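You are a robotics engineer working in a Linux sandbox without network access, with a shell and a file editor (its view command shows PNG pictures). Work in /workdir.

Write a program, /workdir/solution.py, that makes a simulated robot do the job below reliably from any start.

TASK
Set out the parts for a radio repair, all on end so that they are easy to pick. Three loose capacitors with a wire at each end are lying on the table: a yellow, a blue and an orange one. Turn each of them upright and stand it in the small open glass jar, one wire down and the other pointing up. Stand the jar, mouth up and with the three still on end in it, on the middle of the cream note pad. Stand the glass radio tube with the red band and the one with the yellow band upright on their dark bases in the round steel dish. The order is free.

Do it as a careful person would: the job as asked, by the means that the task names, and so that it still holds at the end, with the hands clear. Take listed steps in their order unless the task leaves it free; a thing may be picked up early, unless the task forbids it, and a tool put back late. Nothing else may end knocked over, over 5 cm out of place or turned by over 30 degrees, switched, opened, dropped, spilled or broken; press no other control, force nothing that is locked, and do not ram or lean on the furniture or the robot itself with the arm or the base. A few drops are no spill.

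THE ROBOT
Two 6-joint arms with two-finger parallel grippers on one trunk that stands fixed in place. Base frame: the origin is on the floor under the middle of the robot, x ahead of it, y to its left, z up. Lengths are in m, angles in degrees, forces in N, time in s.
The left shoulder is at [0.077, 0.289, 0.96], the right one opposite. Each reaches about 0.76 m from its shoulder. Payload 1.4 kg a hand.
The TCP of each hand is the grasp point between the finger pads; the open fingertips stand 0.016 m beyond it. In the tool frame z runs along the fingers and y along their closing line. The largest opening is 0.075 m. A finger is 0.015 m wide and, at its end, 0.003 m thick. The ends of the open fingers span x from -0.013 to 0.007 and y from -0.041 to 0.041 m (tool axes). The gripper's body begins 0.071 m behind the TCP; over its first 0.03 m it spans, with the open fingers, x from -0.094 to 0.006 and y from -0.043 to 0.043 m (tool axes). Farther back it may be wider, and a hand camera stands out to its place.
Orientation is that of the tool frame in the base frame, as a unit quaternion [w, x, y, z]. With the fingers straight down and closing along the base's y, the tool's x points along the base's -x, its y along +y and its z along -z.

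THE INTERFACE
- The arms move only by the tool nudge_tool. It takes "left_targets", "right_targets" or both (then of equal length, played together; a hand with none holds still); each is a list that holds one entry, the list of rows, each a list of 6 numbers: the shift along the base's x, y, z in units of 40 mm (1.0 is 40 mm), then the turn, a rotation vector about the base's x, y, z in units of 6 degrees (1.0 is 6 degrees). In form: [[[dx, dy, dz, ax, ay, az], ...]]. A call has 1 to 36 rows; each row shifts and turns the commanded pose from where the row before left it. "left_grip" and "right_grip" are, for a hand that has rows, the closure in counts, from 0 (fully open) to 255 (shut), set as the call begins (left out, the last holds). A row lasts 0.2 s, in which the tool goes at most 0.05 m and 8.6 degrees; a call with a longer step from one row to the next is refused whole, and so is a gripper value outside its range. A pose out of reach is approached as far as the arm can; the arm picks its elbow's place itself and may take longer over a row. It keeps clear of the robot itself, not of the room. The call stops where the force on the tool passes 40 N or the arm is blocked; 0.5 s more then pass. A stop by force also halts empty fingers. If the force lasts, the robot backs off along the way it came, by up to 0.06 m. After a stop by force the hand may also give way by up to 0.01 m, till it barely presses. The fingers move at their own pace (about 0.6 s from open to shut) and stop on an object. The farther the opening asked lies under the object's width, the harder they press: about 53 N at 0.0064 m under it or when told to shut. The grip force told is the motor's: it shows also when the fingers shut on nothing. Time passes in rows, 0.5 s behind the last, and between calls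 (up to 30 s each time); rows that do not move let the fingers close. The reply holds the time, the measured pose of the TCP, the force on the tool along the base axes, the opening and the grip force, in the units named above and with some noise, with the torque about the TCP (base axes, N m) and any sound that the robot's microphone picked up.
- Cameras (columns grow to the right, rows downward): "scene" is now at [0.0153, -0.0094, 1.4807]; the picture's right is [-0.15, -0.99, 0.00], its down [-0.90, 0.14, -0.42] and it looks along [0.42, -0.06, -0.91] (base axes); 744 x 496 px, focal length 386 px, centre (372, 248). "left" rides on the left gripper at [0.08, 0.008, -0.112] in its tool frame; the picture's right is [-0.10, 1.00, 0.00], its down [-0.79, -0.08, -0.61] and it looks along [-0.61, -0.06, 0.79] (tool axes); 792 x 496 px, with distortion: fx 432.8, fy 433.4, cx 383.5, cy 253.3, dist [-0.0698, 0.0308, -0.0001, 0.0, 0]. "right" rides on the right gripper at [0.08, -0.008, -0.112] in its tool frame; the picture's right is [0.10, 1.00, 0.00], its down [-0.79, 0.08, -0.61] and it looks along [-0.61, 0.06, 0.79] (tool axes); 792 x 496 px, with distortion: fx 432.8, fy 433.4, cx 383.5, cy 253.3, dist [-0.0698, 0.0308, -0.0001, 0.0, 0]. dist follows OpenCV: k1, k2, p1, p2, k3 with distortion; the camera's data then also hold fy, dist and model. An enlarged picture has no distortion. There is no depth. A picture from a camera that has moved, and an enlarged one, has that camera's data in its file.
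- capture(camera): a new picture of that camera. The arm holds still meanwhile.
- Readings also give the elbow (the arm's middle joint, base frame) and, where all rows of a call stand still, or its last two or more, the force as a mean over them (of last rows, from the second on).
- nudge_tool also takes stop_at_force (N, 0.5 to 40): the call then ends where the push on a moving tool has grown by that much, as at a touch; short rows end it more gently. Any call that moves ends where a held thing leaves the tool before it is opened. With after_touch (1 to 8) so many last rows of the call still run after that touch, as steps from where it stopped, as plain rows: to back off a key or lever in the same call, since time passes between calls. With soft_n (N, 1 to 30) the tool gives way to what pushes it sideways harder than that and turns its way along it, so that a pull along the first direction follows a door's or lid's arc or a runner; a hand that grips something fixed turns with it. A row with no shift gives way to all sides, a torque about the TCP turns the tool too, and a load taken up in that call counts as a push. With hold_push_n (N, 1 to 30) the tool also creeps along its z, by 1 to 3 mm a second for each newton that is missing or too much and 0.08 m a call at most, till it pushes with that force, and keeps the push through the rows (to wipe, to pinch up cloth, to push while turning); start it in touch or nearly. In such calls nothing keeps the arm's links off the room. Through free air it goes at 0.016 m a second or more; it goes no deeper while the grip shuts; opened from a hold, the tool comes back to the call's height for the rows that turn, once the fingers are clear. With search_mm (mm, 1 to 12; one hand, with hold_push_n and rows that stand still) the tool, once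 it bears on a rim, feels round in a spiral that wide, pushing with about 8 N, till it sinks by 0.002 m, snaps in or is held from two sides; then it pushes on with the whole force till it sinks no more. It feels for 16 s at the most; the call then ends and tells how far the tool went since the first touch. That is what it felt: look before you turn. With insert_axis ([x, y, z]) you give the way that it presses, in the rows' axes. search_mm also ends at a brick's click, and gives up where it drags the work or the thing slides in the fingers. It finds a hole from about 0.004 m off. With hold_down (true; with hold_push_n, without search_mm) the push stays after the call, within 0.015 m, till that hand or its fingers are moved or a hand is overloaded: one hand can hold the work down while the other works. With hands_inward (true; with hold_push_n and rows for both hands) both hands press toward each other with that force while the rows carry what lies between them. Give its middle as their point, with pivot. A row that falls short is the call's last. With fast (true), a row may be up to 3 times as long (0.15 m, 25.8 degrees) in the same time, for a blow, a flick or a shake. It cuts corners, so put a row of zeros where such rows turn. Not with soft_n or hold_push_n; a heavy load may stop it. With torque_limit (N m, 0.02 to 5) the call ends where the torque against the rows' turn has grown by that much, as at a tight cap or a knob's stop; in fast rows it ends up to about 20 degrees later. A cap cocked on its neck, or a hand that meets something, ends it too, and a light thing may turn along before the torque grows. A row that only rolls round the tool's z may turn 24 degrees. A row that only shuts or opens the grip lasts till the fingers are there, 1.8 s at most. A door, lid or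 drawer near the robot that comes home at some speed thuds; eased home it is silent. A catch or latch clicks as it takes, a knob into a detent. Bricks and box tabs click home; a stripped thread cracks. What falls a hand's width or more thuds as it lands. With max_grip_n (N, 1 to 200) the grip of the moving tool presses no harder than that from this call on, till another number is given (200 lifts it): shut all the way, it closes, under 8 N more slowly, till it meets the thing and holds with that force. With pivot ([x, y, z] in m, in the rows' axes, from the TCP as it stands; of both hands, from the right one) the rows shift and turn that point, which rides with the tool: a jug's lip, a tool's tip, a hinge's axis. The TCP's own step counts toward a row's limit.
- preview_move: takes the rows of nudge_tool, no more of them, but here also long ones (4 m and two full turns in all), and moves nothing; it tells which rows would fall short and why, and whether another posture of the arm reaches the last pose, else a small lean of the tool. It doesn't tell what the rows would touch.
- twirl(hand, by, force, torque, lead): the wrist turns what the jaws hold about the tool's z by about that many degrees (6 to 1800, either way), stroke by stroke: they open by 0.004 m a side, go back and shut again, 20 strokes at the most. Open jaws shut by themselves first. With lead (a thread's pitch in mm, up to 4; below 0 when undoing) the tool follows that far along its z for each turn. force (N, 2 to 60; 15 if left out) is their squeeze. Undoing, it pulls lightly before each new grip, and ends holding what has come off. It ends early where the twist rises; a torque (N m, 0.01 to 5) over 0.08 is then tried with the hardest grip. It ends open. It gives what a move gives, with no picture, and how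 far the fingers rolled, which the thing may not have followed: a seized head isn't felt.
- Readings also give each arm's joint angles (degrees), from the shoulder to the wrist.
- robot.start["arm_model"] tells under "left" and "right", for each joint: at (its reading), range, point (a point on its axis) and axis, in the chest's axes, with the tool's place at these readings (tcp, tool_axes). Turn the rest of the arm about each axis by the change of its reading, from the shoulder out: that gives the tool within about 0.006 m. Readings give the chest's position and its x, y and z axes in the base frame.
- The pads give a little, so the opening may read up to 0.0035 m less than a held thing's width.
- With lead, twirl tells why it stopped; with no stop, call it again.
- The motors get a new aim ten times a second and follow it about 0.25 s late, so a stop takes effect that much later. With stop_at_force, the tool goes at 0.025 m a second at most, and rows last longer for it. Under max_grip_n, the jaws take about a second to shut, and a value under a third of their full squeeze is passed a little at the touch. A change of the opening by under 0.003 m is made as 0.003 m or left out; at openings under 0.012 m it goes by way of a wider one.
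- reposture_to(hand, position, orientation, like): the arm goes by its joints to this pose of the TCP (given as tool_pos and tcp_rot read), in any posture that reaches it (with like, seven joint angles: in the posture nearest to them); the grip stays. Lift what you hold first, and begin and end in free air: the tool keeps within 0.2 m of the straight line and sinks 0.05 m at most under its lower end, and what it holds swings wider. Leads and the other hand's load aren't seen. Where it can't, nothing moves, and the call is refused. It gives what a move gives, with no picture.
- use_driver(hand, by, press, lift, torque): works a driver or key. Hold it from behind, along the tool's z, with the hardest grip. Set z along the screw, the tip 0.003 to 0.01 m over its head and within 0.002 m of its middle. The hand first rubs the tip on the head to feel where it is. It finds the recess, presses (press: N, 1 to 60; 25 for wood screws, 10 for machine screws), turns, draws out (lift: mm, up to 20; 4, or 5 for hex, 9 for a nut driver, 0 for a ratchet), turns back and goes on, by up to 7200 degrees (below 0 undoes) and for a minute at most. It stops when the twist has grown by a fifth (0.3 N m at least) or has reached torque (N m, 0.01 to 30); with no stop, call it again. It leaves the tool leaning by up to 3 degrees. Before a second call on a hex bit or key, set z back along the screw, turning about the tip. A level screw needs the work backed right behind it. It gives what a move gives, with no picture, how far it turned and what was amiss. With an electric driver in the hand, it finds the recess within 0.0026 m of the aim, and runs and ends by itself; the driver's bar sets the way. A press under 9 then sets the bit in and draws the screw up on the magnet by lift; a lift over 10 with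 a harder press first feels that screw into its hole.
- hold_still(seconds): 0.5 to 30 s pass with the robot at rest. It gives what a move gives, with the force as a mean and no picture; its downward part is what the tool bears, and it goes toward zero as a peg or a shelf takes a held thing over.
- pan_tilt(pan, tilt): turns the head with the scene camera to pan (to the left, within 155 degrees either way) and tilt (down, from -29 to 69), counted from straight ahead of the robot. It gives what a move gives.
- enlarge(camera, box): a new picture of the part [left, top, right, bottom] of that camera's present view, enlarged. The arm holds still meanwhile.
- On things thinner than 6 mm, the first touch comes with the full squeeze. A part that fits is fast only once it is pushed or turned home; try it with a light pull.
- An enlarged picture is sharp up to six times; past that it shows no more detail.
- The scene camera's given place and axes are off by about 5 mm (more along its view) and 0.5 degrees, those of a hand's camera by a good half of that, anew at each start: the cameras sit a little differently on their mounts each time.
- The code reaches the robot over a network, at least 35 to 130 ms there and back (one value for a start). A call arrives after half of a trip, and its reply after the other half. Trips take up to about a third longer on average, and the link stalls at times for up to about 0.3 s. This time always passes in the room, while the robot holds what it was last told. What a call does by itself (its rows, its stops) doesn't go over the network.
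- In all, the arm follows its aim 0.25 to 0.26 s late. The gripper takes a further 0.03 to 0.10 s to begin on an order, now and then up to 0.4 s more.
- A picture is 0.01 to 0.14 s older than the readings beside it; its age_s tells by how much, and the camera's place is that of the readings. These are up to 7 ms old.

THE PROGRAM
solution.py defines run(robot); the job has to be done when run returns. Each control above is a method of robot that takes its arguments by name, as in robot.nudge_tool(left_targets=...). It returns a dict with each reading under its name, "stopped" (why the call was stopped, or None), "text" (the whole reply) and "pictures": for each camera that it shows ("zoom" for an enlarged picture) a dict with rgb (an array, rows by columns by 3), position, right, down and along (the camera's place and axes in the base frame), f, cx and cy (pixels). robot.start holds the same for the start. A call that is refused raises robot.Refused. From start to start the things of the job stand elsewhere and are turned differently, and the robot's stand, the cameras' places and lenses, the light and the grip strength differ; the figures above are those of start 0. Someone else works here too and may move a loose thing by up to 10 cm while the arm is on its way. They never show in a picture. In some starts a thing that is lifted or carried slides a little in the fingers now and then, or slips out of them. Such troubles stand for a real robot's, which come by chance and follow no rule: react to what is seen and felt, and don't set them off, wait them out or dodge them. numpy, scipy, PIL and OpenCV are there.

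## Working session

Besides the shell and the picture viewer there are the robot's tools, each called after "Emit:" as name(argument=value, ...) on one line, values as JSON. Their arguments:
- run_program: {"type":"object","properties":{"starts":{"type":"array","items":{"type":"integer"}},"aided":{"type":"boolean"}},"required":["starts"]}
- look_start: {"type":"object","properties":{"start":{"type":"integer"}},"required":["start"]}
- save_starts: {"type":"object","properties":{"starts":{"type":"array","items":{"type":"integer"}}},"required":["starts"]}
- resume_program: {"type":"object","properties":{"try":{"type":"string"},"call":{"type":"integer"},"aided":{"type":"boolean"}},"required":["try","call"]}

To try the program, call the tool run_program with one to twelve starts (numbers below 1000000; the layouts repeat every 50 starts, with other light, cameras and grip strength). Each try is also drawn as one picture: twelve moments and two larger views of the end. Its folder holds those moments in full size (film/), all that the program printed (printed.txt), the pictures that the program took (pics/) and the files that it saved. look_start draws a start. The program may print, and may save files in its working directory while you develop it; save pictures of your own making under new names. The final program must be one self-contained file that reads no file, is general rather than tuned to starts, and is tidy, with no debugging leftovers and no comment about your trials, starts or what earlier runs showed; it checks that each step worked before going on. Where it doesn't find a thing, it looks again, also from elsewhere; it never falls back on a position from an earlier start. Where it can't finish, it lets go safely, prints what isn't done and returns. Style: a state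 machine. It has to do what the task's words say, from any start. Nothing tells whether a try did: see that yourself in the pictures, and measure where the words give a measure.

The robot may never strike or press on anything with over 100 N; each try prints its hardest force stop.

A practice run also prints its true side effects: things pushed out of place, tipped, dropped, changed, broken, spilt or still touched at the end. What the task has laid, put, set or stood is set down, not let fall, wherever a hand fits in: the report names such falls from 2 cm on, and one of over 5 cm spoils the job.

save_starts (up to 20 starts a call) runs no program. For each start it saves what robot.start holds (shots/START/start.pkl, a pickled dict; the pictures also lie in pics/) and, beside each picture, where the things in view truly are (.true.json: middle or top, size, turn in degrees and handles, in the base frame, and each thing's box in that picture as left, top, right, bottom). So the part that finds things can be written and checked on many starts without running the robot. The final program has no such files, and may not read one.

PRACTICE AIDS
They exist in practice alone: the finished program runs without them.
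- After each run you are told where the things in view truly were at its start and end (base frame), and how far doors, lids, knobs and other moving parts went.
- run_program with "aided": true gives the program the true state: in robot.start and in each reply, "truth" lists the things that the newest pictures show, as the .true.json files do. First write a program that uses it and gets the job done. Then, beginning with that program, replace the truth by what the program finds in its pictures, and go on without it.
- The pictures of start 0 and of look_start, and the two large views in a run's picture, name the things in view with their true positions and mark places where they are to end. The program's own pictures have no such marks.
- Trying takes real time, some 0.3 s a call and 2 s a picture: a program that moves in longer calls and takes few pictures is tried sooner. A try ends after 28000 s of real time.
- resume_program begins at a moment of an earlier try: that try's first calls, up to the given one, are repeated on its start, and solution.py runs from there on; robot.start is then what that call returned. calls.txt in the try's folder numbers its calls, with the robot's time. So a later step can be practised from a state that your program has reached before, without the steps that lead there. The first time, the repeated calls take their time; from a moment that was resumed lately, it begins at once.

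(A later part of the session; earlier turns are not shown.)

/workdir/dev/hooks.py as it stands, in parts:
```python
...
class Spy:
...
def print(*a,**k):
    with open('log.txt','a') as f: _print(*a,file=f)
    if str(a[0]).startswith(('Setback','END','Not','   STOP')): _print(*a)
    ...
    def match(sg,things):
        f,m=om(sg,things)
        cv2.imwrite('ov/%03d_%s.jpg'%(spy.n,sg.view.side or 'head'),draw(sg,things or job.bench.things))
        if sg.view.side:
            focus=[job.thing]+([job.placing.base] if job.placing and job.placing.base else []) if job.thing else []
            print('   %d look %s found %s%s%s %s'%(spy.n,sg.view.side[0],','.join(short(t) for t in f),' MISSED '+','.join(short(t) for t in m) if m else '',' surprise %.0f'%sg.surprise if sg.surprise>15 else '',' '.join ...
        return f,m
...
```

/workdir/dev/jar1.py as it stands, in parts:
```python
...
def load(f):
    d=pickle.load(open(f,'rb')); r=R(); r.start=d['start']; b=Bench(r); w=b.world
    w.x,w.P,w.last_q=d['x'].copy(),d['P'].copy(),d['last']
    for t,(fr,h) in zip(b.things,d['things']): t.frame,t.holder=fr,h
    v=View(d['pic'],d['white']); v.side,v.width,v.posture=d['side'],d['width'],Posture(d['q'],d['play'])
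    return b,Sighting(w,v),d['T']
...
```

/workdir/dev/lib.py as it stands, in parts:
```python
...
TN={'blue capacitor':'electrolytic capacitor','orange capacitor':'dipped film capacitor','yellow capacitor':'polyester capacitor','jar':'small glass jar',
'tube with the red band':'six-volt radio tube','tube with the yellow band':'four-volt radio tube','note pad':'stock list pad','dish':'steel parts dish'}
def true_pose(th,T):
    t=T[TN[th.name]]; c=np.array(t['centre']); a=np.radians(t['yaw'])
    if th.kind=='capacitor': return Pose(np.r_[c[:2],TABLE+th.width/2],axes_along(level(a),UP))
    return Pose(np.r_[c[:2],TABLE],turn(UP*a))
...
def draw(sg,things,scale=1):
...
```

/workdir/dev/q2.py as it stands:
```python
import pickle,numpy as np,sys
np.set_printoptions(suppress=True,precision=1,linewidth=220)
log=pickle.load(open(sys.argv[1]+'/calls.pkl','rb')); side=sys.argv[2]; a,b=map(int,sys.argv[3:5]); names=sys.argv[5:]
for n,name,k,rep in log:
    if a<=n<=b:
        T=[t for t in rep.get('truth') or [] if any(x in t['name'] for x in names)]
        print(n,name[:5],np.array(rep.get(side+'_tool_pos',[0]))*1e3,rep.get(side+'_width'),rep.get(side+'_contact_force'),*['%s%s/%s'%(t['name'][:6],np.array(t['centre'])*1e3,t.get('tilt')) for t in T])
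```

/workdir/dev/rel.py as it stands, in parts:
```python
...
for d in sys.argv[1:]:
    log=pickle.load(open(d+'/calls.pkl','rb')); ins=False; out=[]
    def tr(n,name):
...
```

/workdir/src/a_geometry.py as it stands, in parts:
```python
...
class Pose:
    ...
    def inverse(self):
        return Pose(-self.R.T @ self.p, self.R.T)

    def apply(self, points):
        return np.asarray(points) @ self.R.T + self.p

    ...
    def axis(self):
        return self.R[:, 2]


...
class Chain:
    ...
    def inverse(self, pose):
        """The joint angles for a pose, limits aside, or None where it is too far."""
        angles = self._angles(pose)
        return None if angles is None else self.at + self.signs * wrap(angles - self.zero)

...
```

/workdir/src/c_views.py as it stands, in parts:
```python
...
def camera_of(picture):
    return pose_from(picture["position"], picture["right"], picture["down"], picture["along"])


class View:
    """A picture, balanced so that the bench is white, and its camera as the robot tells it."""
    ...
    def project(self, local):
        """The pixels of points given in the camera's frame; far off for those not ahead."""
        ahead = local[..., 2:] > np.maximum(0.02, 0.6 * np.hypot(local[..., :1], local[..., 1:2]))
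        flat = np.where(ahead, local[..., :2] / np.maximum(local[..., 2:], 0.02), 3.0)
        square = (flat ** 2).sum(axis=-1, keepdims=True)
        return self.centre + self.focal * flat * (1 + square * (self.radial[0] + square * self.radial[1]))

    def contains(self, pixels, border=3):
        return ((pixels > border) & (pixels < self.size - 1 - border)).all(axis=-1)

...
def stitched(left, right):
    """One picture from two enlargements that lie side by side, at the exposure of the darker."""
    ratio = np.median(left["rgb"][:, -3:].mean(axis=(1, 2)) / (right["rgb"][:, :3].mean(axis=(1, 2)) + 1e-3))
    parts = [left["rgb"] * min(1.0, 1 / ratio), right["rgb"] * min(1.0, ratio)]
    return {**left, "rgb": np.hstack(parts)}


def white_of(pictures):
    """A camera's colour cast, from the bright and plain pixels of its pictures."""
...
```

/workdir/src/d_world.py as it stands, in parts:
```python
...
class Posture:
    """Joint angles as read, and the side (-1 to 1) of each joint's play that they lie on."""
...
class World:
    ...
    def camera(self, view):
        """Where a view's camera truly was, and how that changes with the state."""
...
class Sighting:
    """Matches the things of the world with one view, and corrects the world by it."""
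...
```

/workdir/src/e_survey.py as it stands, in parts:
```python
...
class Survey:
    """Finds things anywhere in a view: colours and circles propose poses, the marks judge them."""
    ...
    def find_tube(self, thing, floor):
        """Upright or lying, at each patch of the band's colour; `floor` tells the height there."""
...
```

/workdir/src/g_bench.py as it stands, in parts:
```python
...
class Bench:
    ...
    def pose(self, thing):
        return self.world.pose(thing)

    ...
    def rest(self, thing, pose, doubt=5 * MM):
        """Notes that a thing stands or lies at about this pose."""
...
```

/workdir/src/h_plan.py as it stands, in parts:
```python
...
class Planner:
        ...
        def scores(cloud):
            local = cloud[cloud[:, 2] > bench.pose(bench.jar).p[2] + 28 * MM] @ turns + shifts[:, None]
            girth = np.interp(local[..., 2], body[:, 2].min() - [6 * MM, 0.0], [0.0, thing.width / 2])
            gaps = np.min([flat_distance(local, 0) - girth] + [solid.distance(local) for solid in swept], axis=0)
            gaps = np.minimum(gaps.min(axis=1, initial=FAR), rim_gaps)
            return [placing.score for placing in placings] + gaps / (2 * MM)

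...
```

Emit:
run_program(starts=[26,28,29,0,2,3], aided=true)

```text
start 26: the program ran to its end; ended at 625 s after 314 calls; force stops 0; side effects: none; picture: runs/019_start26/film.png
truly, at the start (base frame, m): electrolytic capacitor middle [0.459, 0.055, 0.766], turned -44.0 degrees; nut jar top [0.424, -0.026, 0.764], turned -157.0 degrees; dipped film capacitor middle [0.371, -0.142, 0.767], turned -67.0 degrees; polyester capacitor middle [0.543, 0.097, 0.765], turned -104.0 degrees; small glass jar middle [0.424, -0.026, 0.786], turned -157.0 degrees; stock list pad middle [0.481, 0.297, 0.762], turned -51.0 degrees; six-volt radio tube middle [0.556, -0.184, 0.802], turned 38.0 degrees; dish top [0.429, -0.332, 0.774], turned -120.0 degrees; steel parts dish middle [0.429, -0.332, 0.781], turned -120.0 degrees; old paper capacitor middle [0.635, -0.235, 0.768], turned -80.0 degrees; large carbon resistor middle [0.635, 0.0, 0.764], turned -82.0 degrees; jar lid middle [0.62, 0.3, 0.766], turned -90.0 degrees; film resistor middle [0.685, -0.035, 0.764], turned -102.0 degrees; tester test key middle [0.741, -0.234, 0.8], slid to -0.0 (shut 0.0, open 0.002); tester range dial middle [0.743, -0.284, 0.808], turned to 0.0 degrees (shut 0.0, open 120.0); sponge middle [0.55, -0.54, 0.776]
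truly, at the end (base frame, m): electrolytic capacitor middle [0.491, 0.301, 0.814], turned -129.0 degrees; nut jar top [0.482, 0.296, 0.768], turned -115.0 degrees; dipped film capacitor middle [0.474, 0.297, 0.814], turned -8.0 degrees; polyester capacitor middle [0.484, 0.285, 0.815], turned 72.0 degrees; small glass jar middle [0.482, 0.296, 0.79], turned -115.0 degrees; stock list pad middle [0.481, 0.297, 0.762], turned -51.0 degrees; six-volt radio tube middle [0.458, -0.333, 0.816], turned -167.0 degrees; dish top [0.429, -0.332, 0.774], turned -120.0 degrees; four-volt radio tube middle [0.417, -0.307, 0.821], turned -28.0 degrees; steel parts dish middle [0.429, -0.332, 0.781], turned -120.0 degrees; sponge middle [0.55, -0.54, 0.776]
truly, parts that move: tester test key slides from 0 (shut) to 2 (open) mm: -0 at the start, -0 to -0 on the way, -0 at the end; tester range dial turns from 0 (shut) to 120 (open) degrees: 0 at the start, 0 to 0 on the way, 0 at the end; parts scale tare button slides from 0 (shut) to 2 (open) mm: -0 at the start, -0 to -0 on the way, -0 at the end; top steel drawer chest drawer slides from 0 (shut) to 315 (open) mm: 0 at the start, 0 to 0 on the way, 0 at the end; second steel drawer chest drawer slides from 0 (shut) to 315 (open) mm: 0 at the start, 0 to 0 on the way, 0 at the end
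Not a fault: test lets go of tube with the red band at [ 537.1 -214.6  809.4] call 49
Setback: test drop.
Setback: the orange capacitor is not seen where it should be.
Not a fault: test lets go of yellow capacitor at [453.4 292.6 899.1] call 267
Setback: test drop.
END jar-pad [ 1 -1 28] caps [-8  1 50]/99 [ 9  5 50]/95 [  2 -11  51]/90 tubes [29 -1 35]/0 [-12  25  40]/0
END calls 314 t 624.8 real 884 {'pan_tilt': 1, 'nudge_tool': 726, 'enlarge': 19, 'capture': 94}

start 28: the program ran to its end; ended at 726 s after 353 calls; force stops 0; side effects: tube tipped; tube was dropped, not set down; four-volt radio tube was let fall 10 cm into its place; picture: runs/019_start28/film.png
truly, at the start (base frame, m): electrolytic capacitor middle [0.383, 0.043, 0.766], turned -42.0 degrees; nut jar top [0.495, 0.021, 0.764], turned -34.0 degrees; dipped film capacitor middle [0.358, -0.113, 0.767], turned -94.0 degrees; polyester capacitor middle [0.531, 0.103, 0.765], turned -144.0 degrees; small glass jar middle [0.495, 0.021, 0.786], turned -34.0 degrees; stock list pad middle [0.528, 0.263, 0.762], turned 176.0 degrees; six-volt radio tube middle [0.577, 0.004, 0.802], turned -72.0 degrees; dish top [0.493, -0.318, 0.774], turned -70.0 degrees; four-volt radio tube middle [0.468, -0.108, 0.807], turned 65.0 degrees; steel parts dish middle [0.493, -0.318, 0.781], turned -70.0 degrees; jar lid middle [0.62, 0.35, 0.766], turned -90.0 degrees; old paper capacitor middle [0.635, -0.185, 0.768], turned -80.0 degrees
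truly, at the end (base frame, m): electrolytic capacitor middle [0.532, 0.272, 0.811], turned 154.0 degrees; nut jar top [0.528, 0.264, 0.768], turned -1.0 degrees; dipped film capacitor middle [0.531, 0.256, 0.814], turned 92.0 degrees; polyester capacitor middle [0.517, 0.263, 0.814], turned -171.0 degrees; small glass jar middle [0.528, 0.264, 0.79], turned -1.0 degrees; stock list pad middle [0.528, 0.263, 0.762], turned 176.0 degrees; six-volt radio tube middle [0.523, -0.317, 0.816], turned -87.0 degrees; dish top [0.493, -0.318, 0.774], turned -70.0 degrees; four-volt radio tube middle [0.529, -0.187, 0.776], turned 96.0 degrees; sponge middle [0.55, -0.49, 0.776]; steel parts dish middle [0.493, -0.318, 0.781], turned -70.0 degrees; unsealed disc pouch middle [0.51, -0.78, 0.764], turned -96.0 degrees
truly, parts that move: tester test key slides from 0 (shut) to 2 (open) mm: -0 at the start, -0 to -0 on the way, -0 at the end; tester range dial turns from 0 (shut) to 120 (open) degrees: 0 at the start, 0 to 0 on the way, 0 at the end; parts scale tare button slides from 0 (shut) to 2 (open) mm: -0 at the start, -0 to -0 on the way, -0 at the end; left sprung contact slides from 0 (shut) to 1 (open) mm: -0 at the start, -0 to -0 on the way, -0 at the end
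Not a fault: test lets go of tube with the yellow band at [ 454.8 -199.2  829.7] call 71
Setback: test drop.
Setback: the tube with the yellow band is not seen where it should be.
Not a fault: test lets go of orange capacitor at [432.1  67.  862.3] call 238
Setback: test drop.
Not done: the tube with the yellow band is not in its place.
END jar-pad [ 0  1 28] caps [ 3 -8 50]/99 [ 4  8 47]/76 [-11  -1  50]/98 tubes [30  1 35]/0 [ 36 131  -5]/90
END calls 353 t 725.4 real 957 {'pan_tilt': 1, 'nudge_tool': 757, 'enlarge': 24, 'capture': 113}

start 29: the program ran to its end; ended at 680 s after 346 calls; force stops 0; side effects: tube tipped; tube was dropped, not set down; picture: runs/019_start29/film.png
truly, at the start (base frame, m): electrolytic capacitor middle [0.375, -0.074, 0.766], turned 162.0 degrees; nut jar top [0.473, -0.124, 0.764], turned 166.0 degrees; dipped film capacitor middle [0.395, -0.221, 0.767], turned -169.0 degrees; polyester capacitor middle [0.537, -0.04, 0.765], turned 95.0 degrees; small glass jar middle [0.473, -0.124, 0.786], turned 166.0 degrees; stock list pad middle [0.5, 0.224, 0.762], turned 155.0 degrees; six-volt radio tube middle [0.53, -0.21, 0.802], turned 148.0 degrees; dish top [0.466, -0.434, 0.774], turned 96.0 degrees; four-volt radio tube middle [0.477, -0.302, 0.807], turned 165.0 degrees; steel parts dish middle [0.466, -0.434, 0.781], turned 96.0 degrees; large carbon resistor middle [0.635, -0.05, 0.764], turned -82.0 degrees; old paper capacitor middle [0.635, -0.285, 0.768], turned -80.0 degrees
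truly, at the end (base frame, m): electrolytic capacitor middle [0.492, 0.225, 0.81], turned -106.0 degrees; nut jar top [0.5, 0.225, 0.768], turned -165.0 degrees; dipped film capacitor middle [0.504, 0.218, 0.814], turned -68.0 degrees; polyester capacitor middle [0.501, 0.235, 0.812], turned 178.0 degrees; small glass jar middle [0.5, 0.225, 0.79], turned -165.0 degrees; stock list pad middle [0.5, 0.224, 0.762], turned 155.0 degrees; six-volt radio tube middle [0.495, -0.439, 0.816], turned 121.0 degrees; dish top [0.466, -0.434, 0.774], turned 96.0 degrees; four-volt radio tube middle [0.536, -0.298, 0.776], turned 114.0 degrees; steel parts dish middle [0.466, -0.434, 0.781], turned 96.0 degrees; sponge middle [0.55, -0.59, 0.776]
truly, parts that move: tester test key slides from 0 (shut) to 2 (open) mm: -0 at the start, -0 to -0 on the way, -0 at the end; tester range dial turns from 0 (shut) to 120 (open) degrees: 0 at the start, 0 to 0 on the way, 0 at the end; parts scale tare button slides from 0 (shut) to 2 (open) mm: -0 at the start, -0 to -0 on the way, -0 at the end; left sprung contact slides from 0 (shut) to 1 (open) mm: -0 at the start, -0 to -0 on the way, -0 at the end
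Not a fault: test lets go of tube with the yellow band at [ 466.5 -350.4  822.3] call 69
Setback: test drop.
Not a fault: test lets go of blue capacitor at [423.8 102.7 849.3] call 265
Setback: test drop.
Not done: the tube with the yellow band is not in its place.
END jar-pad [ 0  1 28] caps [ 4 -7 50]/81 [-8  0 46]/78 [ 1 10 48]/95 tubes [29 -5 35]/0 [ 70 136  -5]/90
END calls 346 t 680.0 real 909 {'pan_tilt': 1, 'nudge_tool': 715, 'enlarge': 20, 'capture': 109}

start 0: the program ran to its end; ended at 771 s after 384 calls; force stops 0; side effects: tube tipped; tube on the floor; tube was dropped, not set down; picture: runs/019_start0/film.png
truly, at the start (base frame, m): electrolytic capacitor middle [0.415, 0.092, 0.766], turned 88.0 degrees; nut jar top [0.541, -0.055, 0.764], turned 9.0 degrees; dipped film capacitor middle [0.443, -0.192, 0.767], turned -176.0 degrees; polyester capacitor middle [0.518, 0.117, 0.765], turned -16.0 degrees; small glass jar middle [0.541, -0.055, 0.786], turned 9.0 degrees; stock list pad middle [0.452, 0.267, 0.762], turned -60.0 degrees; six-volt radio tube middle [0.546, -0.156, 0.802], turned -133.0 degrees; four-volt radio tube middle [0.546, -0.263, 0.807], turned -24.0 degrees; steel parts dish middle [0.49, -0.414, 0.781], turned 124.0 degrees; old paper capacitor middle [0.635, -0.285, 0.768], turned -80.0 degrees; jar lid middle [0.62, 0.25, 0.766], turned -90.0 degrees; large carbon resistor middle [0.635, -0.05, 0.764], turned -82.0 degrees
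truly, at the end (base frame, m): electrolytic capacitor middle [0.452, 0.257, 0.814], turned -107.0 degrees; nut jar top [0.451, 0.267, 0.768], turned 46.0 degrees; dipped film capacitor middle [0.456, 0.274, 0.815], turned -158.0 degrees; polyester capacitor middle [0.445, 0.266, 0.815], turned 177.0 degrees; small glass jar middle [0.451, 0.267, 0.79], turned 46.0 degrees; stock list pad middle [0.452, 0.267, 0.762], turned -60.0 degrees; six-volt radio tube middle [0.517, -0.421, 0.816], turned -165.0 degrees; dish top [0.49, -0.414, 0.774], turned 124.0 degrees; four-volt radio tube middle [0.615, 0.27, 0.016], turned -92.0 degrees; steel parts dish middle [0.49, -0.414, 0.781], turned 124.0 degrees; sponge middle [0.55, -0.59, 0.776]
truly, parts that move: tester test key slides from 0 (shut) to 2 (open) mm: -0 at the start, -0 to -0 on the way, -0 at the end; tester range dial turns from 0 (shut) to 120 (open) degrees: 0 at the start, 0 to 0 on the way, 0 at the end; parts scale tare button slides from 0 (shut) to 2 (open) mm: -0 at the start, -0 to -0 on the way, -0 at the end; left sprung contact slides from 0 (shut) to 1 (open) mm: -0 at the start, -0 to -0 on the way, -0 at the end
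Not a fault: test lets go of tube with the yellow band at [ 484.6 -332.5  823.6] call 69
Setback: test drop.
Setback: the right arm cannot reach that far.
Not a fault: test lets go of blue capacitor at [394.8 182.8 851.3] call 295
Setback: test drop.
Setback: the yellow capacitor is not seen where it should be.
Not done: the tube with the yellow band is not in its place.
END jar-pad [-1  0 28] caps [ 5  7 51]/85 [  1 -10  50]/80 [-6 -1 51]/90 tubes [27 -7 35]/0 [ 125  684 -765]/90
END calls 384 t 770.9 real 1035 {'pan_tilt': 1, 'nudge_tool': 810, 'enlarge': 27, 'capture': 130}

start 2: the program ran to its end; ended at 1032 s after 490 calls; force stops 0; side effects: none; picture: runs/019_start2/film.png
truly, at the start (base frame, m): electrolytic capacitor middle [0.368, 0.04, 0.766], turned -115.0 degrees; nut jar top [0.565, -0.064, 0.764], turned -85.0 degrees; dipped film capacitor middle [0.464, -0.009, 0.767], turned 153.0 degrees; polyester capacitor middle [0.48, 0.091, 0.765], turned 109.0 degrees; small glass jar middle [0.565, -0.064, 0.786], turned -85.0 degrees; stock list pad middle [0.469, 0.291, 0.762], turned -105.0 degrees; six-volt radio tube middle [0.407, -0.08, 0.802], turned 175.0 degrees; dish top [0.492, -0.35, 0.774], turned -48.0 degrees; four-volt radio tube middle [0.487, -0.132, 0.807], turned 166.0 degrees; steel parts dish middle [0.492, -0.35, 0.781], turned -48.0 degrees; large carbon resistor middle [0.635, 0.0, 0.764], turned -82.0 degrees; old paper capacitor middle [0.635, -0.235, 0.768], turned -80.0 degrees; jar lid middle [0.62, 0.3, 0.766], turned -90.0 degrees; film resistor middle [0.685, -0.035, 0.764], turned -102.0 degrees
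truly, at the end (base frame, m): electrolytic capacitor middle [0.472, 0.3, 0.815], turned -73.0 degrees; nut jar top [0.467, 0.291, 0.768], turned -48.0 degrees; dipped film capacitor middle [0.459, 0.29, 0.814], turned -172.0 degrees; polyester capacitor middle [0.472, 0.282, 0.815], turned -85.0 degrees; small glass jar middle [0.467, 0.291, 0.79], turned -48.0 degrees; stock list pad middle [0.469, 0.291, 0.762], turned -105.0 degrees; six-volt radio tube middle [0.519, -0.349, 0.816], turned 61.0 degrees; dish top [0.492, -0.35, 0.774], turned -48.0 degrees; four-volt radio tube middle [0.467, -0.332, 0.821], turned 131.0 degrees; steel parts dish middle [0.492, -0.35, 0.781], turned -48.0 degrees; sponge middle [0.55, -0.54, 0.776]
truly, parts that move: tester test key slides from 0 (shut) to 2 (open) mm: -0 at the start, -0 to -0 on the way, -0 at the end; tester range dial turns from 0 (shut) to 120 (open) degrees: 0 at the start, 0 to 0 on the way, 0 at the end; parts scale tare button slides from 0 (shut) to 2 (open) mm: -0 at the start, -0 to -0 on the way, -0 at the end; left sprung contact slides from 0 (shut) to 1 (open) mm: -0 at the start, -0 to -0 on the way, -0 at the end; top steel drawer chest drawer slides from 0 (shut) to 315 (open) mm: 0 at the start, 0 to 0 on the way, 0 at the end
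Not a fault: test lets go of tube with the red band at [ 466.  -233.3  827.6] call 48
Setback: test drop.
Setback: the tube with the red band came down on something.
Setback: the tube with the red band came down on something.
Setback: the tube with the red band came down on something.
Setback: the tube with the red band came down on something.
Setback: the tube with the red band came down on something.
Setback: the tube with the red band came down on something.
Not a fault: test lets go of orange capacitor at [462.3  67.9 818. ] call 365
Setback: test drop.
END jar-pad [-2  0 28] caps [-8 -1 50]/80 [ 5  9 51]/97 [ 5 -9 51]/97 tubes [27  1 35]/0 [-25  18  40]/0
END calls 490 t 1032.1 real 1399 {'pan_tilt': 1, 'nudge_tool': 1166, 'enlarge': 32, 'capture': 133}

start 3: the program ran to its end; ended at 715 s after 355 calls; force stops 0; side effects: none; picture: runs/019_start3/film.png
truly, at the start (base frame, m): electrolytic capacitor middle [0.483, 0.014, 0.766], turned 20.0 degrees; nut jar top [0.61, 0.034, 0.764], turned 157.0 degrees; dipped film capacitor middle [0.451, -0.178, 0.767], turned -111.0 degrees; polyester capacitor middle [0.617, 0.131, 0.765], turned 152.0 degrees; small glass jar middle [0.61, 0.034, 0.786], turned 157.0 degrees; stock list pad middle [0.467, 0.311, 0.762], turned -42.0 degrees; six-volt radio tube middle [0.598, -0.126, 0.802], turned 108.0 degrees; four-volt radio tube middle [0.635, -0.249, 0.807], turned 162.0 degrees; steel parts dish middle [0.542, -0.394, 0.781], turned 13.0 degrees; old paper capacitor middle [0.685, -0.285, 0.768], turned -80.0 degrees; jar lid middle [0.67, 0.25, 0.766], turned -90.0 degrees; large carbon resistor middle [0.685, -0.05, 0.764], turned -82.0 degrees
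truly, at the end (base frame, m): electrolytic capacitor middle [0.469, 0.319, 0.815], turned -125.0 degrees; nut jar top [0.468, 0.31, 0.768], turned -178.0 degrees; dipped film capacitor middle [0.474, 0.305, 0.81], turned -146.0 degrees; polyester capacitor middle [0.457, 0.31, 0.815], turned 154.0 degrees; small glass jar middle [0.468, 0.31, 0.79], turned -178.0 degrees; stock list pad middle [0.467, 0.311, 0.762], turned -42.0 degrees; six-volt radio tube middle [0.567, -0.397, 0.816], turned 15.0 degrees; dish top [0.542, -0.394, 0.774], turned 13.0 degrees; four-volt radio tube middle [0.517, -0.4, 0.821], turned 159.0 degrees; steel parts dish middle [0.542, -0.394, 0.781], turned 13.0 degrees; sponge middle [0.6, -0.59, 0.776]
truly, parts that move: tester test key slides from 0 (shut) to 2 (open) mm: -0 at the start, -0 to -0 on the way, -0 at the end; tester range dial turns from 0 (shut) to 120 (open) degrees: 0 at the start, 0 to 0 on the way, 0 at the end; right sprung contact slides from 0 (shut) to 1 (open) mm: -0 at the start, -0 to -0 on the way, -0 at the end; left sprung contact slides from 0 (shut) to 1 (open) mm: -0 at the start, -0 to -0 on the way, -0 at the end; parts scale tare button slides from 0 (shut) to 2 (open) mm: -0 at the start, -0 to -0 on the way, -0 at the end
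Not a fault: test lets go of tube with the red band at [ 573.4 -276.   828.7] call 49
Setback: test drop.
Setback: the tube with the red band is not seen where it should be.
Not a fault: test lets go of yellow capacitor at [495.6 192.8 869.5] call 313
Setback: test drop.
END jar-pad [ 1 -1 28] caps [ 6 -5 46]/109 [ 1  9 51]/94 [-11   0  51]/82 tubes [25 -3 35]/0 [-25  -6  40]/0
END calls 355 t 714.7 real 962 {'pan_tilt': 1, 'nudge_tool': 781, 'enlarge': 20, 'capture': 107}
```

```bash
cd /workdir && for s in 28 29 0; do echo == $s; awk '/test lets go of tube/{f=1} f' runs/019_start$s/log.txt | grep -v " look \|feel" | head -16 | cut -c1-170; done; echo == 2;  awk '/test lets go of tube/{f=1} f' runs/019_start2/log.txt | head -60 | cut -c1-170; python dev/q2.py runs/019_start0 right 68 76 four-volt
```

```text
== 28
Not a fault: test lets go of tube with the yellow band at [ 454.8 -199.2  829.7] call 71
Setback: test drop.
72 t=157 recover
73 t=161 withdraw
   78 survey changed ['tY'] lost ['tY'] 
78 t=170 search
   114 survey changed ['tY'] lost ['tY'] 
114 t=248 search
118 t=266 approach tY right direct h180 t46 l0
Setback: the tube with the yellow band is not seen where it should be.
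123 t=276 recover
123 t=276 withdraw
   127 survey changed ['tY'] lost ['tY'] 
127 t=283 search
   163 survey changed ['tY'] lost ['tY'] 
163 t=356 search
== 29
Not a fault: test lets go of tube with the yellow band at [ 466.5 -350.4  822.3] call 69
Setback: test drop.
70 t=150 recover
71 t=156 withdraw
   76 survey changed ['tY'] lost ['tY'] 
76 t=163 search
   111 survey changed ['tY'] lost ['tY'] 
111 t=235 search
115 t=248 approach jar left direct h-46 t40 l0
120 t=258 take
129 t=272 carry w 48.5
     plan note pad h-15 az0 rise20 s1.7
131 t=277 set_down
     touch 137 [ 3.1 -0.9 -2.2]
137 t=286 release
   143 survey changed ['tY'] lost ['tY'] 
== 0
Not a fault: test lets go of tube with the yellow band at [ 484.6 -332.5  823.6] call 69
Setback: test drop.
70 t=150 recover
   call 71 heard: thud, thud, thud
71 t=156 withdraw
Setback: the right arm cannot reach that far.
72 t=158 recover
   76 survey changed ['tY', 'cO'] lost ['tY'] cO(-6.5 -0.8 -0.0)
76 t=163 search
   111 survey changed ['tY'] lost ['tY'] 
111 t=233 search
   146 survey changed ['tY'] lost ['tY'] 
146 t=300 search
   181 survey changed ['tY'] lost ['tY'] 
181 t=364 search
   216 survey changed ['tY'] lost ['tY'] 
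== 2
Not a fault: test lets go of tube with the red band at [ 466.  -233.3  827.6] call 48
Setback: test drop.
49 t=118 recover
50 t=124 withdraw
   55 survey changed ['tR'] lost ['tR'] 
55 t=131 search
   58 look r found cB,cO,cY,jar,tY,pad 
   58 look r found cB,cO,cY,jar,tY,pad 
   61 look r found cB,dish 
   61 look r found cB,dish 
   65 look l found  
   65 look l found  
   68 look l found  
   68 look l found  
   71 look l found cB,cO,cY,pad 
   71 look l found cB,cO,cY,pad 
   74 look l found cY,pad 
   74 look l found cY,pad 
   78 look r found cB,jar,tY 
   78 look r found cB,cO,jar,tY 
   81 look r found cO,cY,jar,tY 
   81 look r found cO,cY,jar,tY 
   84 look r found dish 
   84 look r found dish 
   87 look r found cB,dish 
   87 look r found cB,dish 
   90 survey changed ['tR'] lost ['tR'] 
90 t=202 search
   93 look r found jar,tY,dish 
   93 look r found jar,tY,dish 
   96 look r found dish 
   96 look r found dish 
   100 look l found pad 
   100 look l found pad 
   103 look l found cB,pad 
   103 look l found cB,pad 
   106 look l found cB,cO 
   106 look l found cB,cO 
   109 look l found cB,cO,cY 
   109 look l found cB,cO,cY 
   113 look r found cO,tY 
   113 look r found cO,tY 
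   116 look r found jar,tY,dish 
   116 look r found jar,tY,dish 
   119 look r found dish 
   119 look r found dish 
   122 look r found dish 
   122 look r found dish 
   125 survey changed ['tR'] lost ['tR'] 
125 t=269 search
   128 look r found cB,cO,cY,jar,tY,pad 
   128 look r found cB,cO,cY,jar,tY,pad 
   131 look r found cO,tY,dish 
   131 look r found cO,tY,dish 
   135 look l found pad 
   135 look l found pad 
   138 look l found  
   138 look l found  
   141 look l found cB,cO,cY,tY,pad 
   141 look l found cB,cO,cY,tY,pad 
68 nudge [ 511.8 -336.5  857.7] 0.0307 [4.5, 0.6, -0.5] four-v[ 511. -335.  868.]/0
69 nudge [ 508.8 -337.4  864.7] 0.0307 [8.0, -0.1, 1.9] four-v[ 514. -339.  871.]/28
70 nudge [ 504.8 -337.   859. ] 0.0546 [0.3, 0.8, -0.6] four-v[419. -19. 776.]/90
71 nudge [ 505.1 -336.6  861.2] 0.0 [-3.4, 1.0, -1.5] four-v[615. 270.  16.]/90
72 nudge [ 506.3 -336.6  862.2] 0.048 [1.3, -0.4, 0.1] four-v[615. 270.  16.]/90
73 nudge [ 470.  -332.6  909.2] 0.048 [4.5, -0.3, -0.6] four-v[615. 270.  16.]/90
74 nudge [ 248.9 -487.3 1006.8] 0.048 [0.2, -0.2, -1.6] four-v[615. 270.  16.]/90
75 enlar [0.] None None four-v[615. 270.  16.]/90
76 enlar [0.] None None four-v[615. 270.  16.]/90
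```

```bash
cd /workdir && python - <<'E'
import pickle,json,cv2,numpy as np,glob,os
ims=[]
for s,name in ((28,'four-volt'),(29,'four-volt'),(2,'six-volt'),(3,'six-volt'),(26,'six-volt')):
    d='runs/019_start%d'%s; log=pickle.load(open(d+'/calls.pkl','rb')); row=[]
    for n,nm,k,rep in log:
        if nm in('enlarge','capture'):
            t=[t for t in rep.get('truth') or [] if name in t['name']]
            if t and t[0].get('tilt',0)>45 and len(row)<8:
                f=glob.glob(d+'/pics/%03d_*.json'%n)
                if not f: continue
                c=json.load(open(f[0])); v=np.array(t[0]['centre'])-c['position']; z=v@c['along']; u=(c['cx']+c['f']*(v@c['right'])/z,c['cy']+c['f']*(v@c['down'])/z)
                im=cv2.imread(f[0][:-4]+'png'); r=int(.075*c['f']/z)
                if not(0<u[0]<im.shape[1] and 0<u[1]<im.shape[0]): continue
                cr=cv2.resize(cv2.getRectSubPix(im,(2*r,2*r),u),(200,200),interpolation=cv2.INTER_CUBIC); cv2.putText(cr,'%d:%d'%(s,n),(2,14),0,.5,(255,0,255)); row.append(cr)
    if row: ims.append(np.hstack(row+[np.zeros((200,200,3),np.uint8)]*(8-len(row))))
cv2.imwrite('v.png',np.vstack(ims))
E
for s in 2 3 26; do awk '/test lets go of tube/{f=1} f' runs/019_start$s/log.txt | grep -v " look \|feel" | head -24 | cut -c1-120; done
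```

```text
Not a fault: test lets go of tube with the red band at [ 466.  -233.3  827.6] call 48
Setback: test drop.
49 t=118 recover
50 t=124 withdraw
   55 survey changed ['tR'] lost ['tR'] 
55 t=131 search
   90 survey changed ['tR'] lost ['tR'] 
90 t=202 search
   125 survey changed ['tR'] lost ['tR'] 
125 t=269 search
   160 survey changed ['tR'] lost ['tR'] 
160 t=335 search
177 t=370 approach tR right DETOUR h152 t45 l0
182 t=381 take
     touch 187 [-0.1 -1.  -4. ]
190 t=395 carry w 30.8
     plan None h32 az0 rise20 s1.6
193 t=407 set_down
     touch 196 [ 4.1 -2.2  6.4]
Setback: the tube with the red band came down on something.
196 t=411 recover
197 t=413 look_anew
   201 survey changed [] lost [] 
201 t=425 carry w 30.4
Not a fault: test lets go of tube with the red band at [ 573.4 -276.   828.7] call 49
Setback: test drop.
50 t=117 recover
51 t=122 withdraw
   56 survey changed ['tR'] lost ['tR'] 
56 t=130 search
83 t=189 approach tR right DETOUR h165 t45 l8
Setback: the tube with the red band is not seen where it should be.
86 t=196 recover
86 t=196 withdraw
   90 survey changed ['tR'] lost ['tR'] 
90 t=203 search
   122 survey changed ['tR'] lost ['tR'] 
122 t=264 search
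147 t=323 approach tR right direct h180 t46 l0
152 t=337 take
     touch 161 [-2.2 -1.9 -4. ]
164 t=357 carry w 30.0
     plan dish h60 az0 rise45 s0.8
167 t=367 set_down
     touch 171 [-0.   0.8  1.3]
171 t=373 release
   177 survey changed [] lost [] 
177 t=383 approach tY right direct h4 t30 l0
Not a fault: test lets go of tube with the red band at [ 537.1 -214.6  809.4] call 49
Setback: test drop.
50 t=114 recover
51 t=120 withdraw
   56 survey changed ['tR'] lost [] tR(-8.2 1.6 -2.1)
56 t=128 approach tR right DETOUR h165 t0 l0
61 t=140 take
     touch 70 [-0.2 -0.8 -3.7]
73 t=159 carry w 30.7
     plan None h-37 az0 rise20 s0.7
76 t=170 set_down
     touch 79 [ 0.  -0.1  1.5]
79 t=174 release
   85 survey changed [] lost [] 
85 t=181 approach tR right direct h180 t46 l0
90 t=190 take
     touch 96 [-0.9 -0.1 -2.8]
99 t=206 carry w 30.0
     plan dish h90 az0 rise45 s0.8
102 t=215 set_down
     touch 108 [ 1.   0.7 -2.3]
108 t=224 release
   114 survey changed [] lost [] 
114 t=232 approach tY right direct h-17 t30 l0
```

View /workdir/v.png

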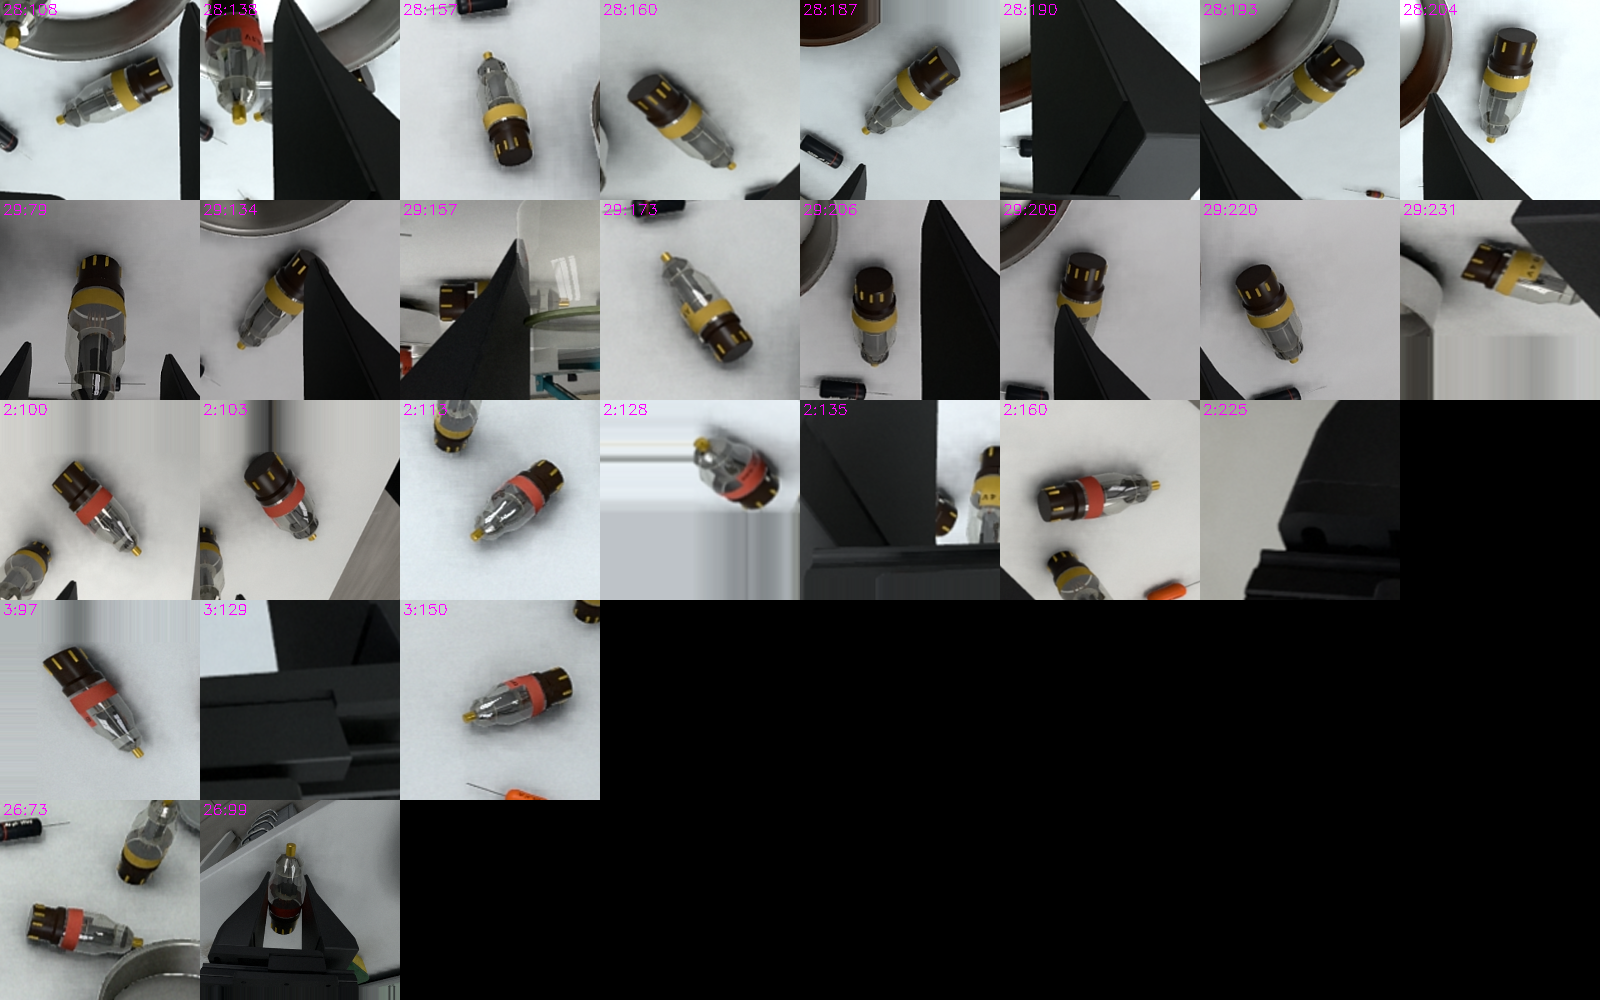

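```bash
cd /workdir && cat dev/jar1.py; head -12 runs/019_start28/calls.txt | cut -c1-150; ls runs/019_start28/pics | sed -n '1,24p' | tr '\n' ' '; cat runs/019_start28/pics/005_zoom.json | head -c 600
```

```text
exec(open('/workdir/dev/lib.py').read())
class R: pass
def load(f):
    d=pickle.load(open(f,'rb')); r=R(); r.start=d['start']; b=Bench(r); w=b.world
    w.x,w.P,w.last_q=d['x'].copy(),d['P'].copy(),d['last']
    for t,(fr,h) in zip(b.things,d['things']): t.frame,t.holder=fr,h
    v=View(d['pic'],d['white']); v.side,v.width,v.posture=d['side'],d['width'],Posture(d['q'],d['play'])
    return b,Sighting(w,v),d['T']
def errs(b,T):
    j=np.array(T[TN['jar']]['centre'])-[0,0,.026]; o=[]
    for t in b.riders(b.jar):
        c=np.array(T[TN[t.name]]['centre'])-j; p=b.pose(t); e=(p.p-b.pose(b.jar).p-c)*1e3
        o.append((t.colour[0],np.hypot(*e[:2]),np.degrees(np.arccos(abs(p.axis[2]))),np.degrees(np.arccos(min(1,(c[2]-.0042)/.0465)))))
    return o
def now(b,sg):
    _,missed=sg.match(b.on_bench())
    for t in b.riders(b.jar):
        p=Survey(sg).find_in_jar(t,b.pose(b.jar)) if t in missed else None
        if p is not None: b.rest(t,p)
    return sg.match(b.on_bench())
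if __name__=='__main__':
    exec(open('dev/jar_try.py').read())
    ims=[]; E=[]; t0=time.time()
    for f in sorted(glob.glob(sys.argv[1]+'/st/*.pkl')):
        b,sg,T=load(f)
        if not b.riders(b.jar): continue
        fo,mi=globals()[sys.argv[2]](b,sg); e=errs(b,T); E+=e
        c=sg.view.project(sg.camera.inverse().apply(b.pose(b.jar).p+UP*.05)).astype(int); im=draw(sg,b.riders(b.jar),2)
        im=cv2.getRectSubPix(im,(240,240),(float(c[0]*2),float(c[1]*2)))
        cv2.putText(im,f.split('start')[1].replace('/st/',' ')[:-4]+' '+''.join(t.colour[0] for t in mi),(2,12),0,.4,(0,0,255))
        for k,x in enumerate(e): cv2.putText(im,'%s %.1f %.0f/%.0f'%x,(2,200+14*k),0,.42,(0,0,255))
        ims.append(im)
    E=np.array([x[1:] for x in E]); print(len(E),'xy',np.percentile(E[:,0],[50,75,90,100]),'lean err',np.percentile(abs(E[:,1]-E[:,2]),[50,75,90,100]),'t',(time.time()-t0)/len(ims))
    ims+=[ims[0]*0]*(-len(ims)%8); cv2.imwrite('v.png',np.vstack([np.hstack(ims[i:i+8]) for i in range(0,len(ims),8)]))
1 1.2 s pan_tilt
2 4.1 s nudge_tool
3 7.8 s nudge_tool
4 7.9 s enlarge
5 8.1 s enlarge
6 14.4 s nudge_tool
7 14.5 s capture
8 18.8 s nudge_tool
9 18.9 s capture
10 24.1 s nudge_tool
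11 24.2 s capture
12 30.9 s nudge_tool
000_left.json 000_left.png 000_right.json 000_right.png 000_scene.json 000_scene.png 005_zoom.json 005_zoom.png 006_zoom.json 006_zoom.png 009_left.json 009_left.png 011_left.json 011_left.png 014_left.json 014_left.png 017_left.json 017_left.png 019_left.json 019_left.png 022_left.json 022_left.png 028_right.json 028_right.png {"position": [0.0259, 0.0001, 1.4902], "right": [0.0013, -1.0, 0.0], "down": [-0.8387, -0.0011, -0.5446], "along": [0.5446, 0.0007, -0.8387], "f": 899.7, "cx": 743.8, "cy": 248.0, "age_s": 0.044}
```

```bash
cd /workdir && cat > dev/tube1.py <<'E'
exec(open('/workdir/dev/jar1.py').read().split('def errs')[0])
import json,os
def views(run):
    log=pickle.load(open(run+'/calls.pkl','rb')); files=[f for f in sorted(glob.glob(run+'/pics/*.json')) if '/000_' not in f]
    b,_,_=load(sorted(glob.glob(run+'/st/*.pkl'))[0]); k=0; W={}; tile=None; T={}; wh={}
    for n,nm,_,rep in log:
        for s in SIDES: W[s]=rep.get(s+'_width',W.get(s))
        if nm not in('capture','enlarge'): continue
        p=json.load(open(files[k])); p['rgb']=cv2.imread(files[k][:-4]+'png')[...,::-1]; side=files[k].split('_')[-1][:-5]; k+=1
        if len(wh.setdefault(side,[]))<5: wh[side].append(p)
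        Tn={t['name']:t for t in rep.get('truth') or []}
        if side=='zoom':
            if tile is None: tile=p; T=Tn; continue
            p,tile,side=stitched(tile,p),None,None; Tn={**T,**Tn}
        yield n,b,p,side,W.get(side),white_of(wh[side or 'zoom']),Tn
def sighting(b,p,side,width,white):
    v=View(p,white)
    if side: v.side,v.width,v.posture=side,width,Posture(b.chains[side].inverse(v.camera@b.mounts[side].inverse()))
    return Sighting(b.world,v)
if __name__=='__main__':
  ims=[]; t0=time.time()
  for run in sys.argv[1:]:
    count=0; seen=None
    for n,b,p,side,width,white,T in views(run):
        for th in b.tubes:
            t=T.get(TN[th.name])
            if not t or t['tilt']<80 or not .76<t['centre'][2]<.795: continue
            for o in b.things: o.frame=None
            if TN['dish'] in T: b.rest(b.dish,true_pose(b.dish,T))
            sg=sighting(b,p,side,width,white); u=sg.view.project(sg.camera.inverse().apply(np.array(t['centre'])))
            if not sg.view.contains(u,20) or count>=8 or (side is None and seen==t['centre']): continue
            if side is None: seen=t['centre']
            count+=1; sv=Survey(sg); sv.SURE={'tube':.3}; scores=[]
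            ob=sv.best
            def best(*a): r=ob(*a); scores.append(r[1]); return r
            sv.best=best; pose=sv.find_tube(th,b.floor); txt='none'
            if pose is not None:
                b.rest(th,pose); f,m=sg.match([th]); txt='%s %.0f %s'%('UP' if pose.axis[2]>.7 else 'ly',np.linalg.norm(b.pose(th).apply(UP*.045)-t['centre'])*1e3,'MISS' if m else '')
            r=int(.07*sg.view.focal[0]/sg.camera.inverse().apply(np.array(t['centre']))[2]); sc=100/r
            im=cv2.getRectSubPix(draw(sg,[th],sc),(200,200),(float(u[0]*sc),float(u[1]*sc)))
            cv2.putText(im,'%s:%d %s'%(run.split('start')[1],n,txt),(2,14),0,.45,(255,0,0)); cv2.putText(im,' '.join('%.2f'%s for s in (scores[0],max(scores[1:]))),(2,194),0,.45,(255,0,0)); ims.append(im)
  print(time.time()-t0); ims+=[ims[0]*0]*(-len(ims)%8); cv2.imwrite('v.png',np.vstack([np.hstack(ims[i:i+8]) for i in range(0,len(ims),8)]))
E
export OMP_NUM_THREADS=1 OPENBLAS_NUM_THREADS=1; python dev/tube1.py runs/019_start{28,29,2,3,26}
```

```text
29.721556186676025
```

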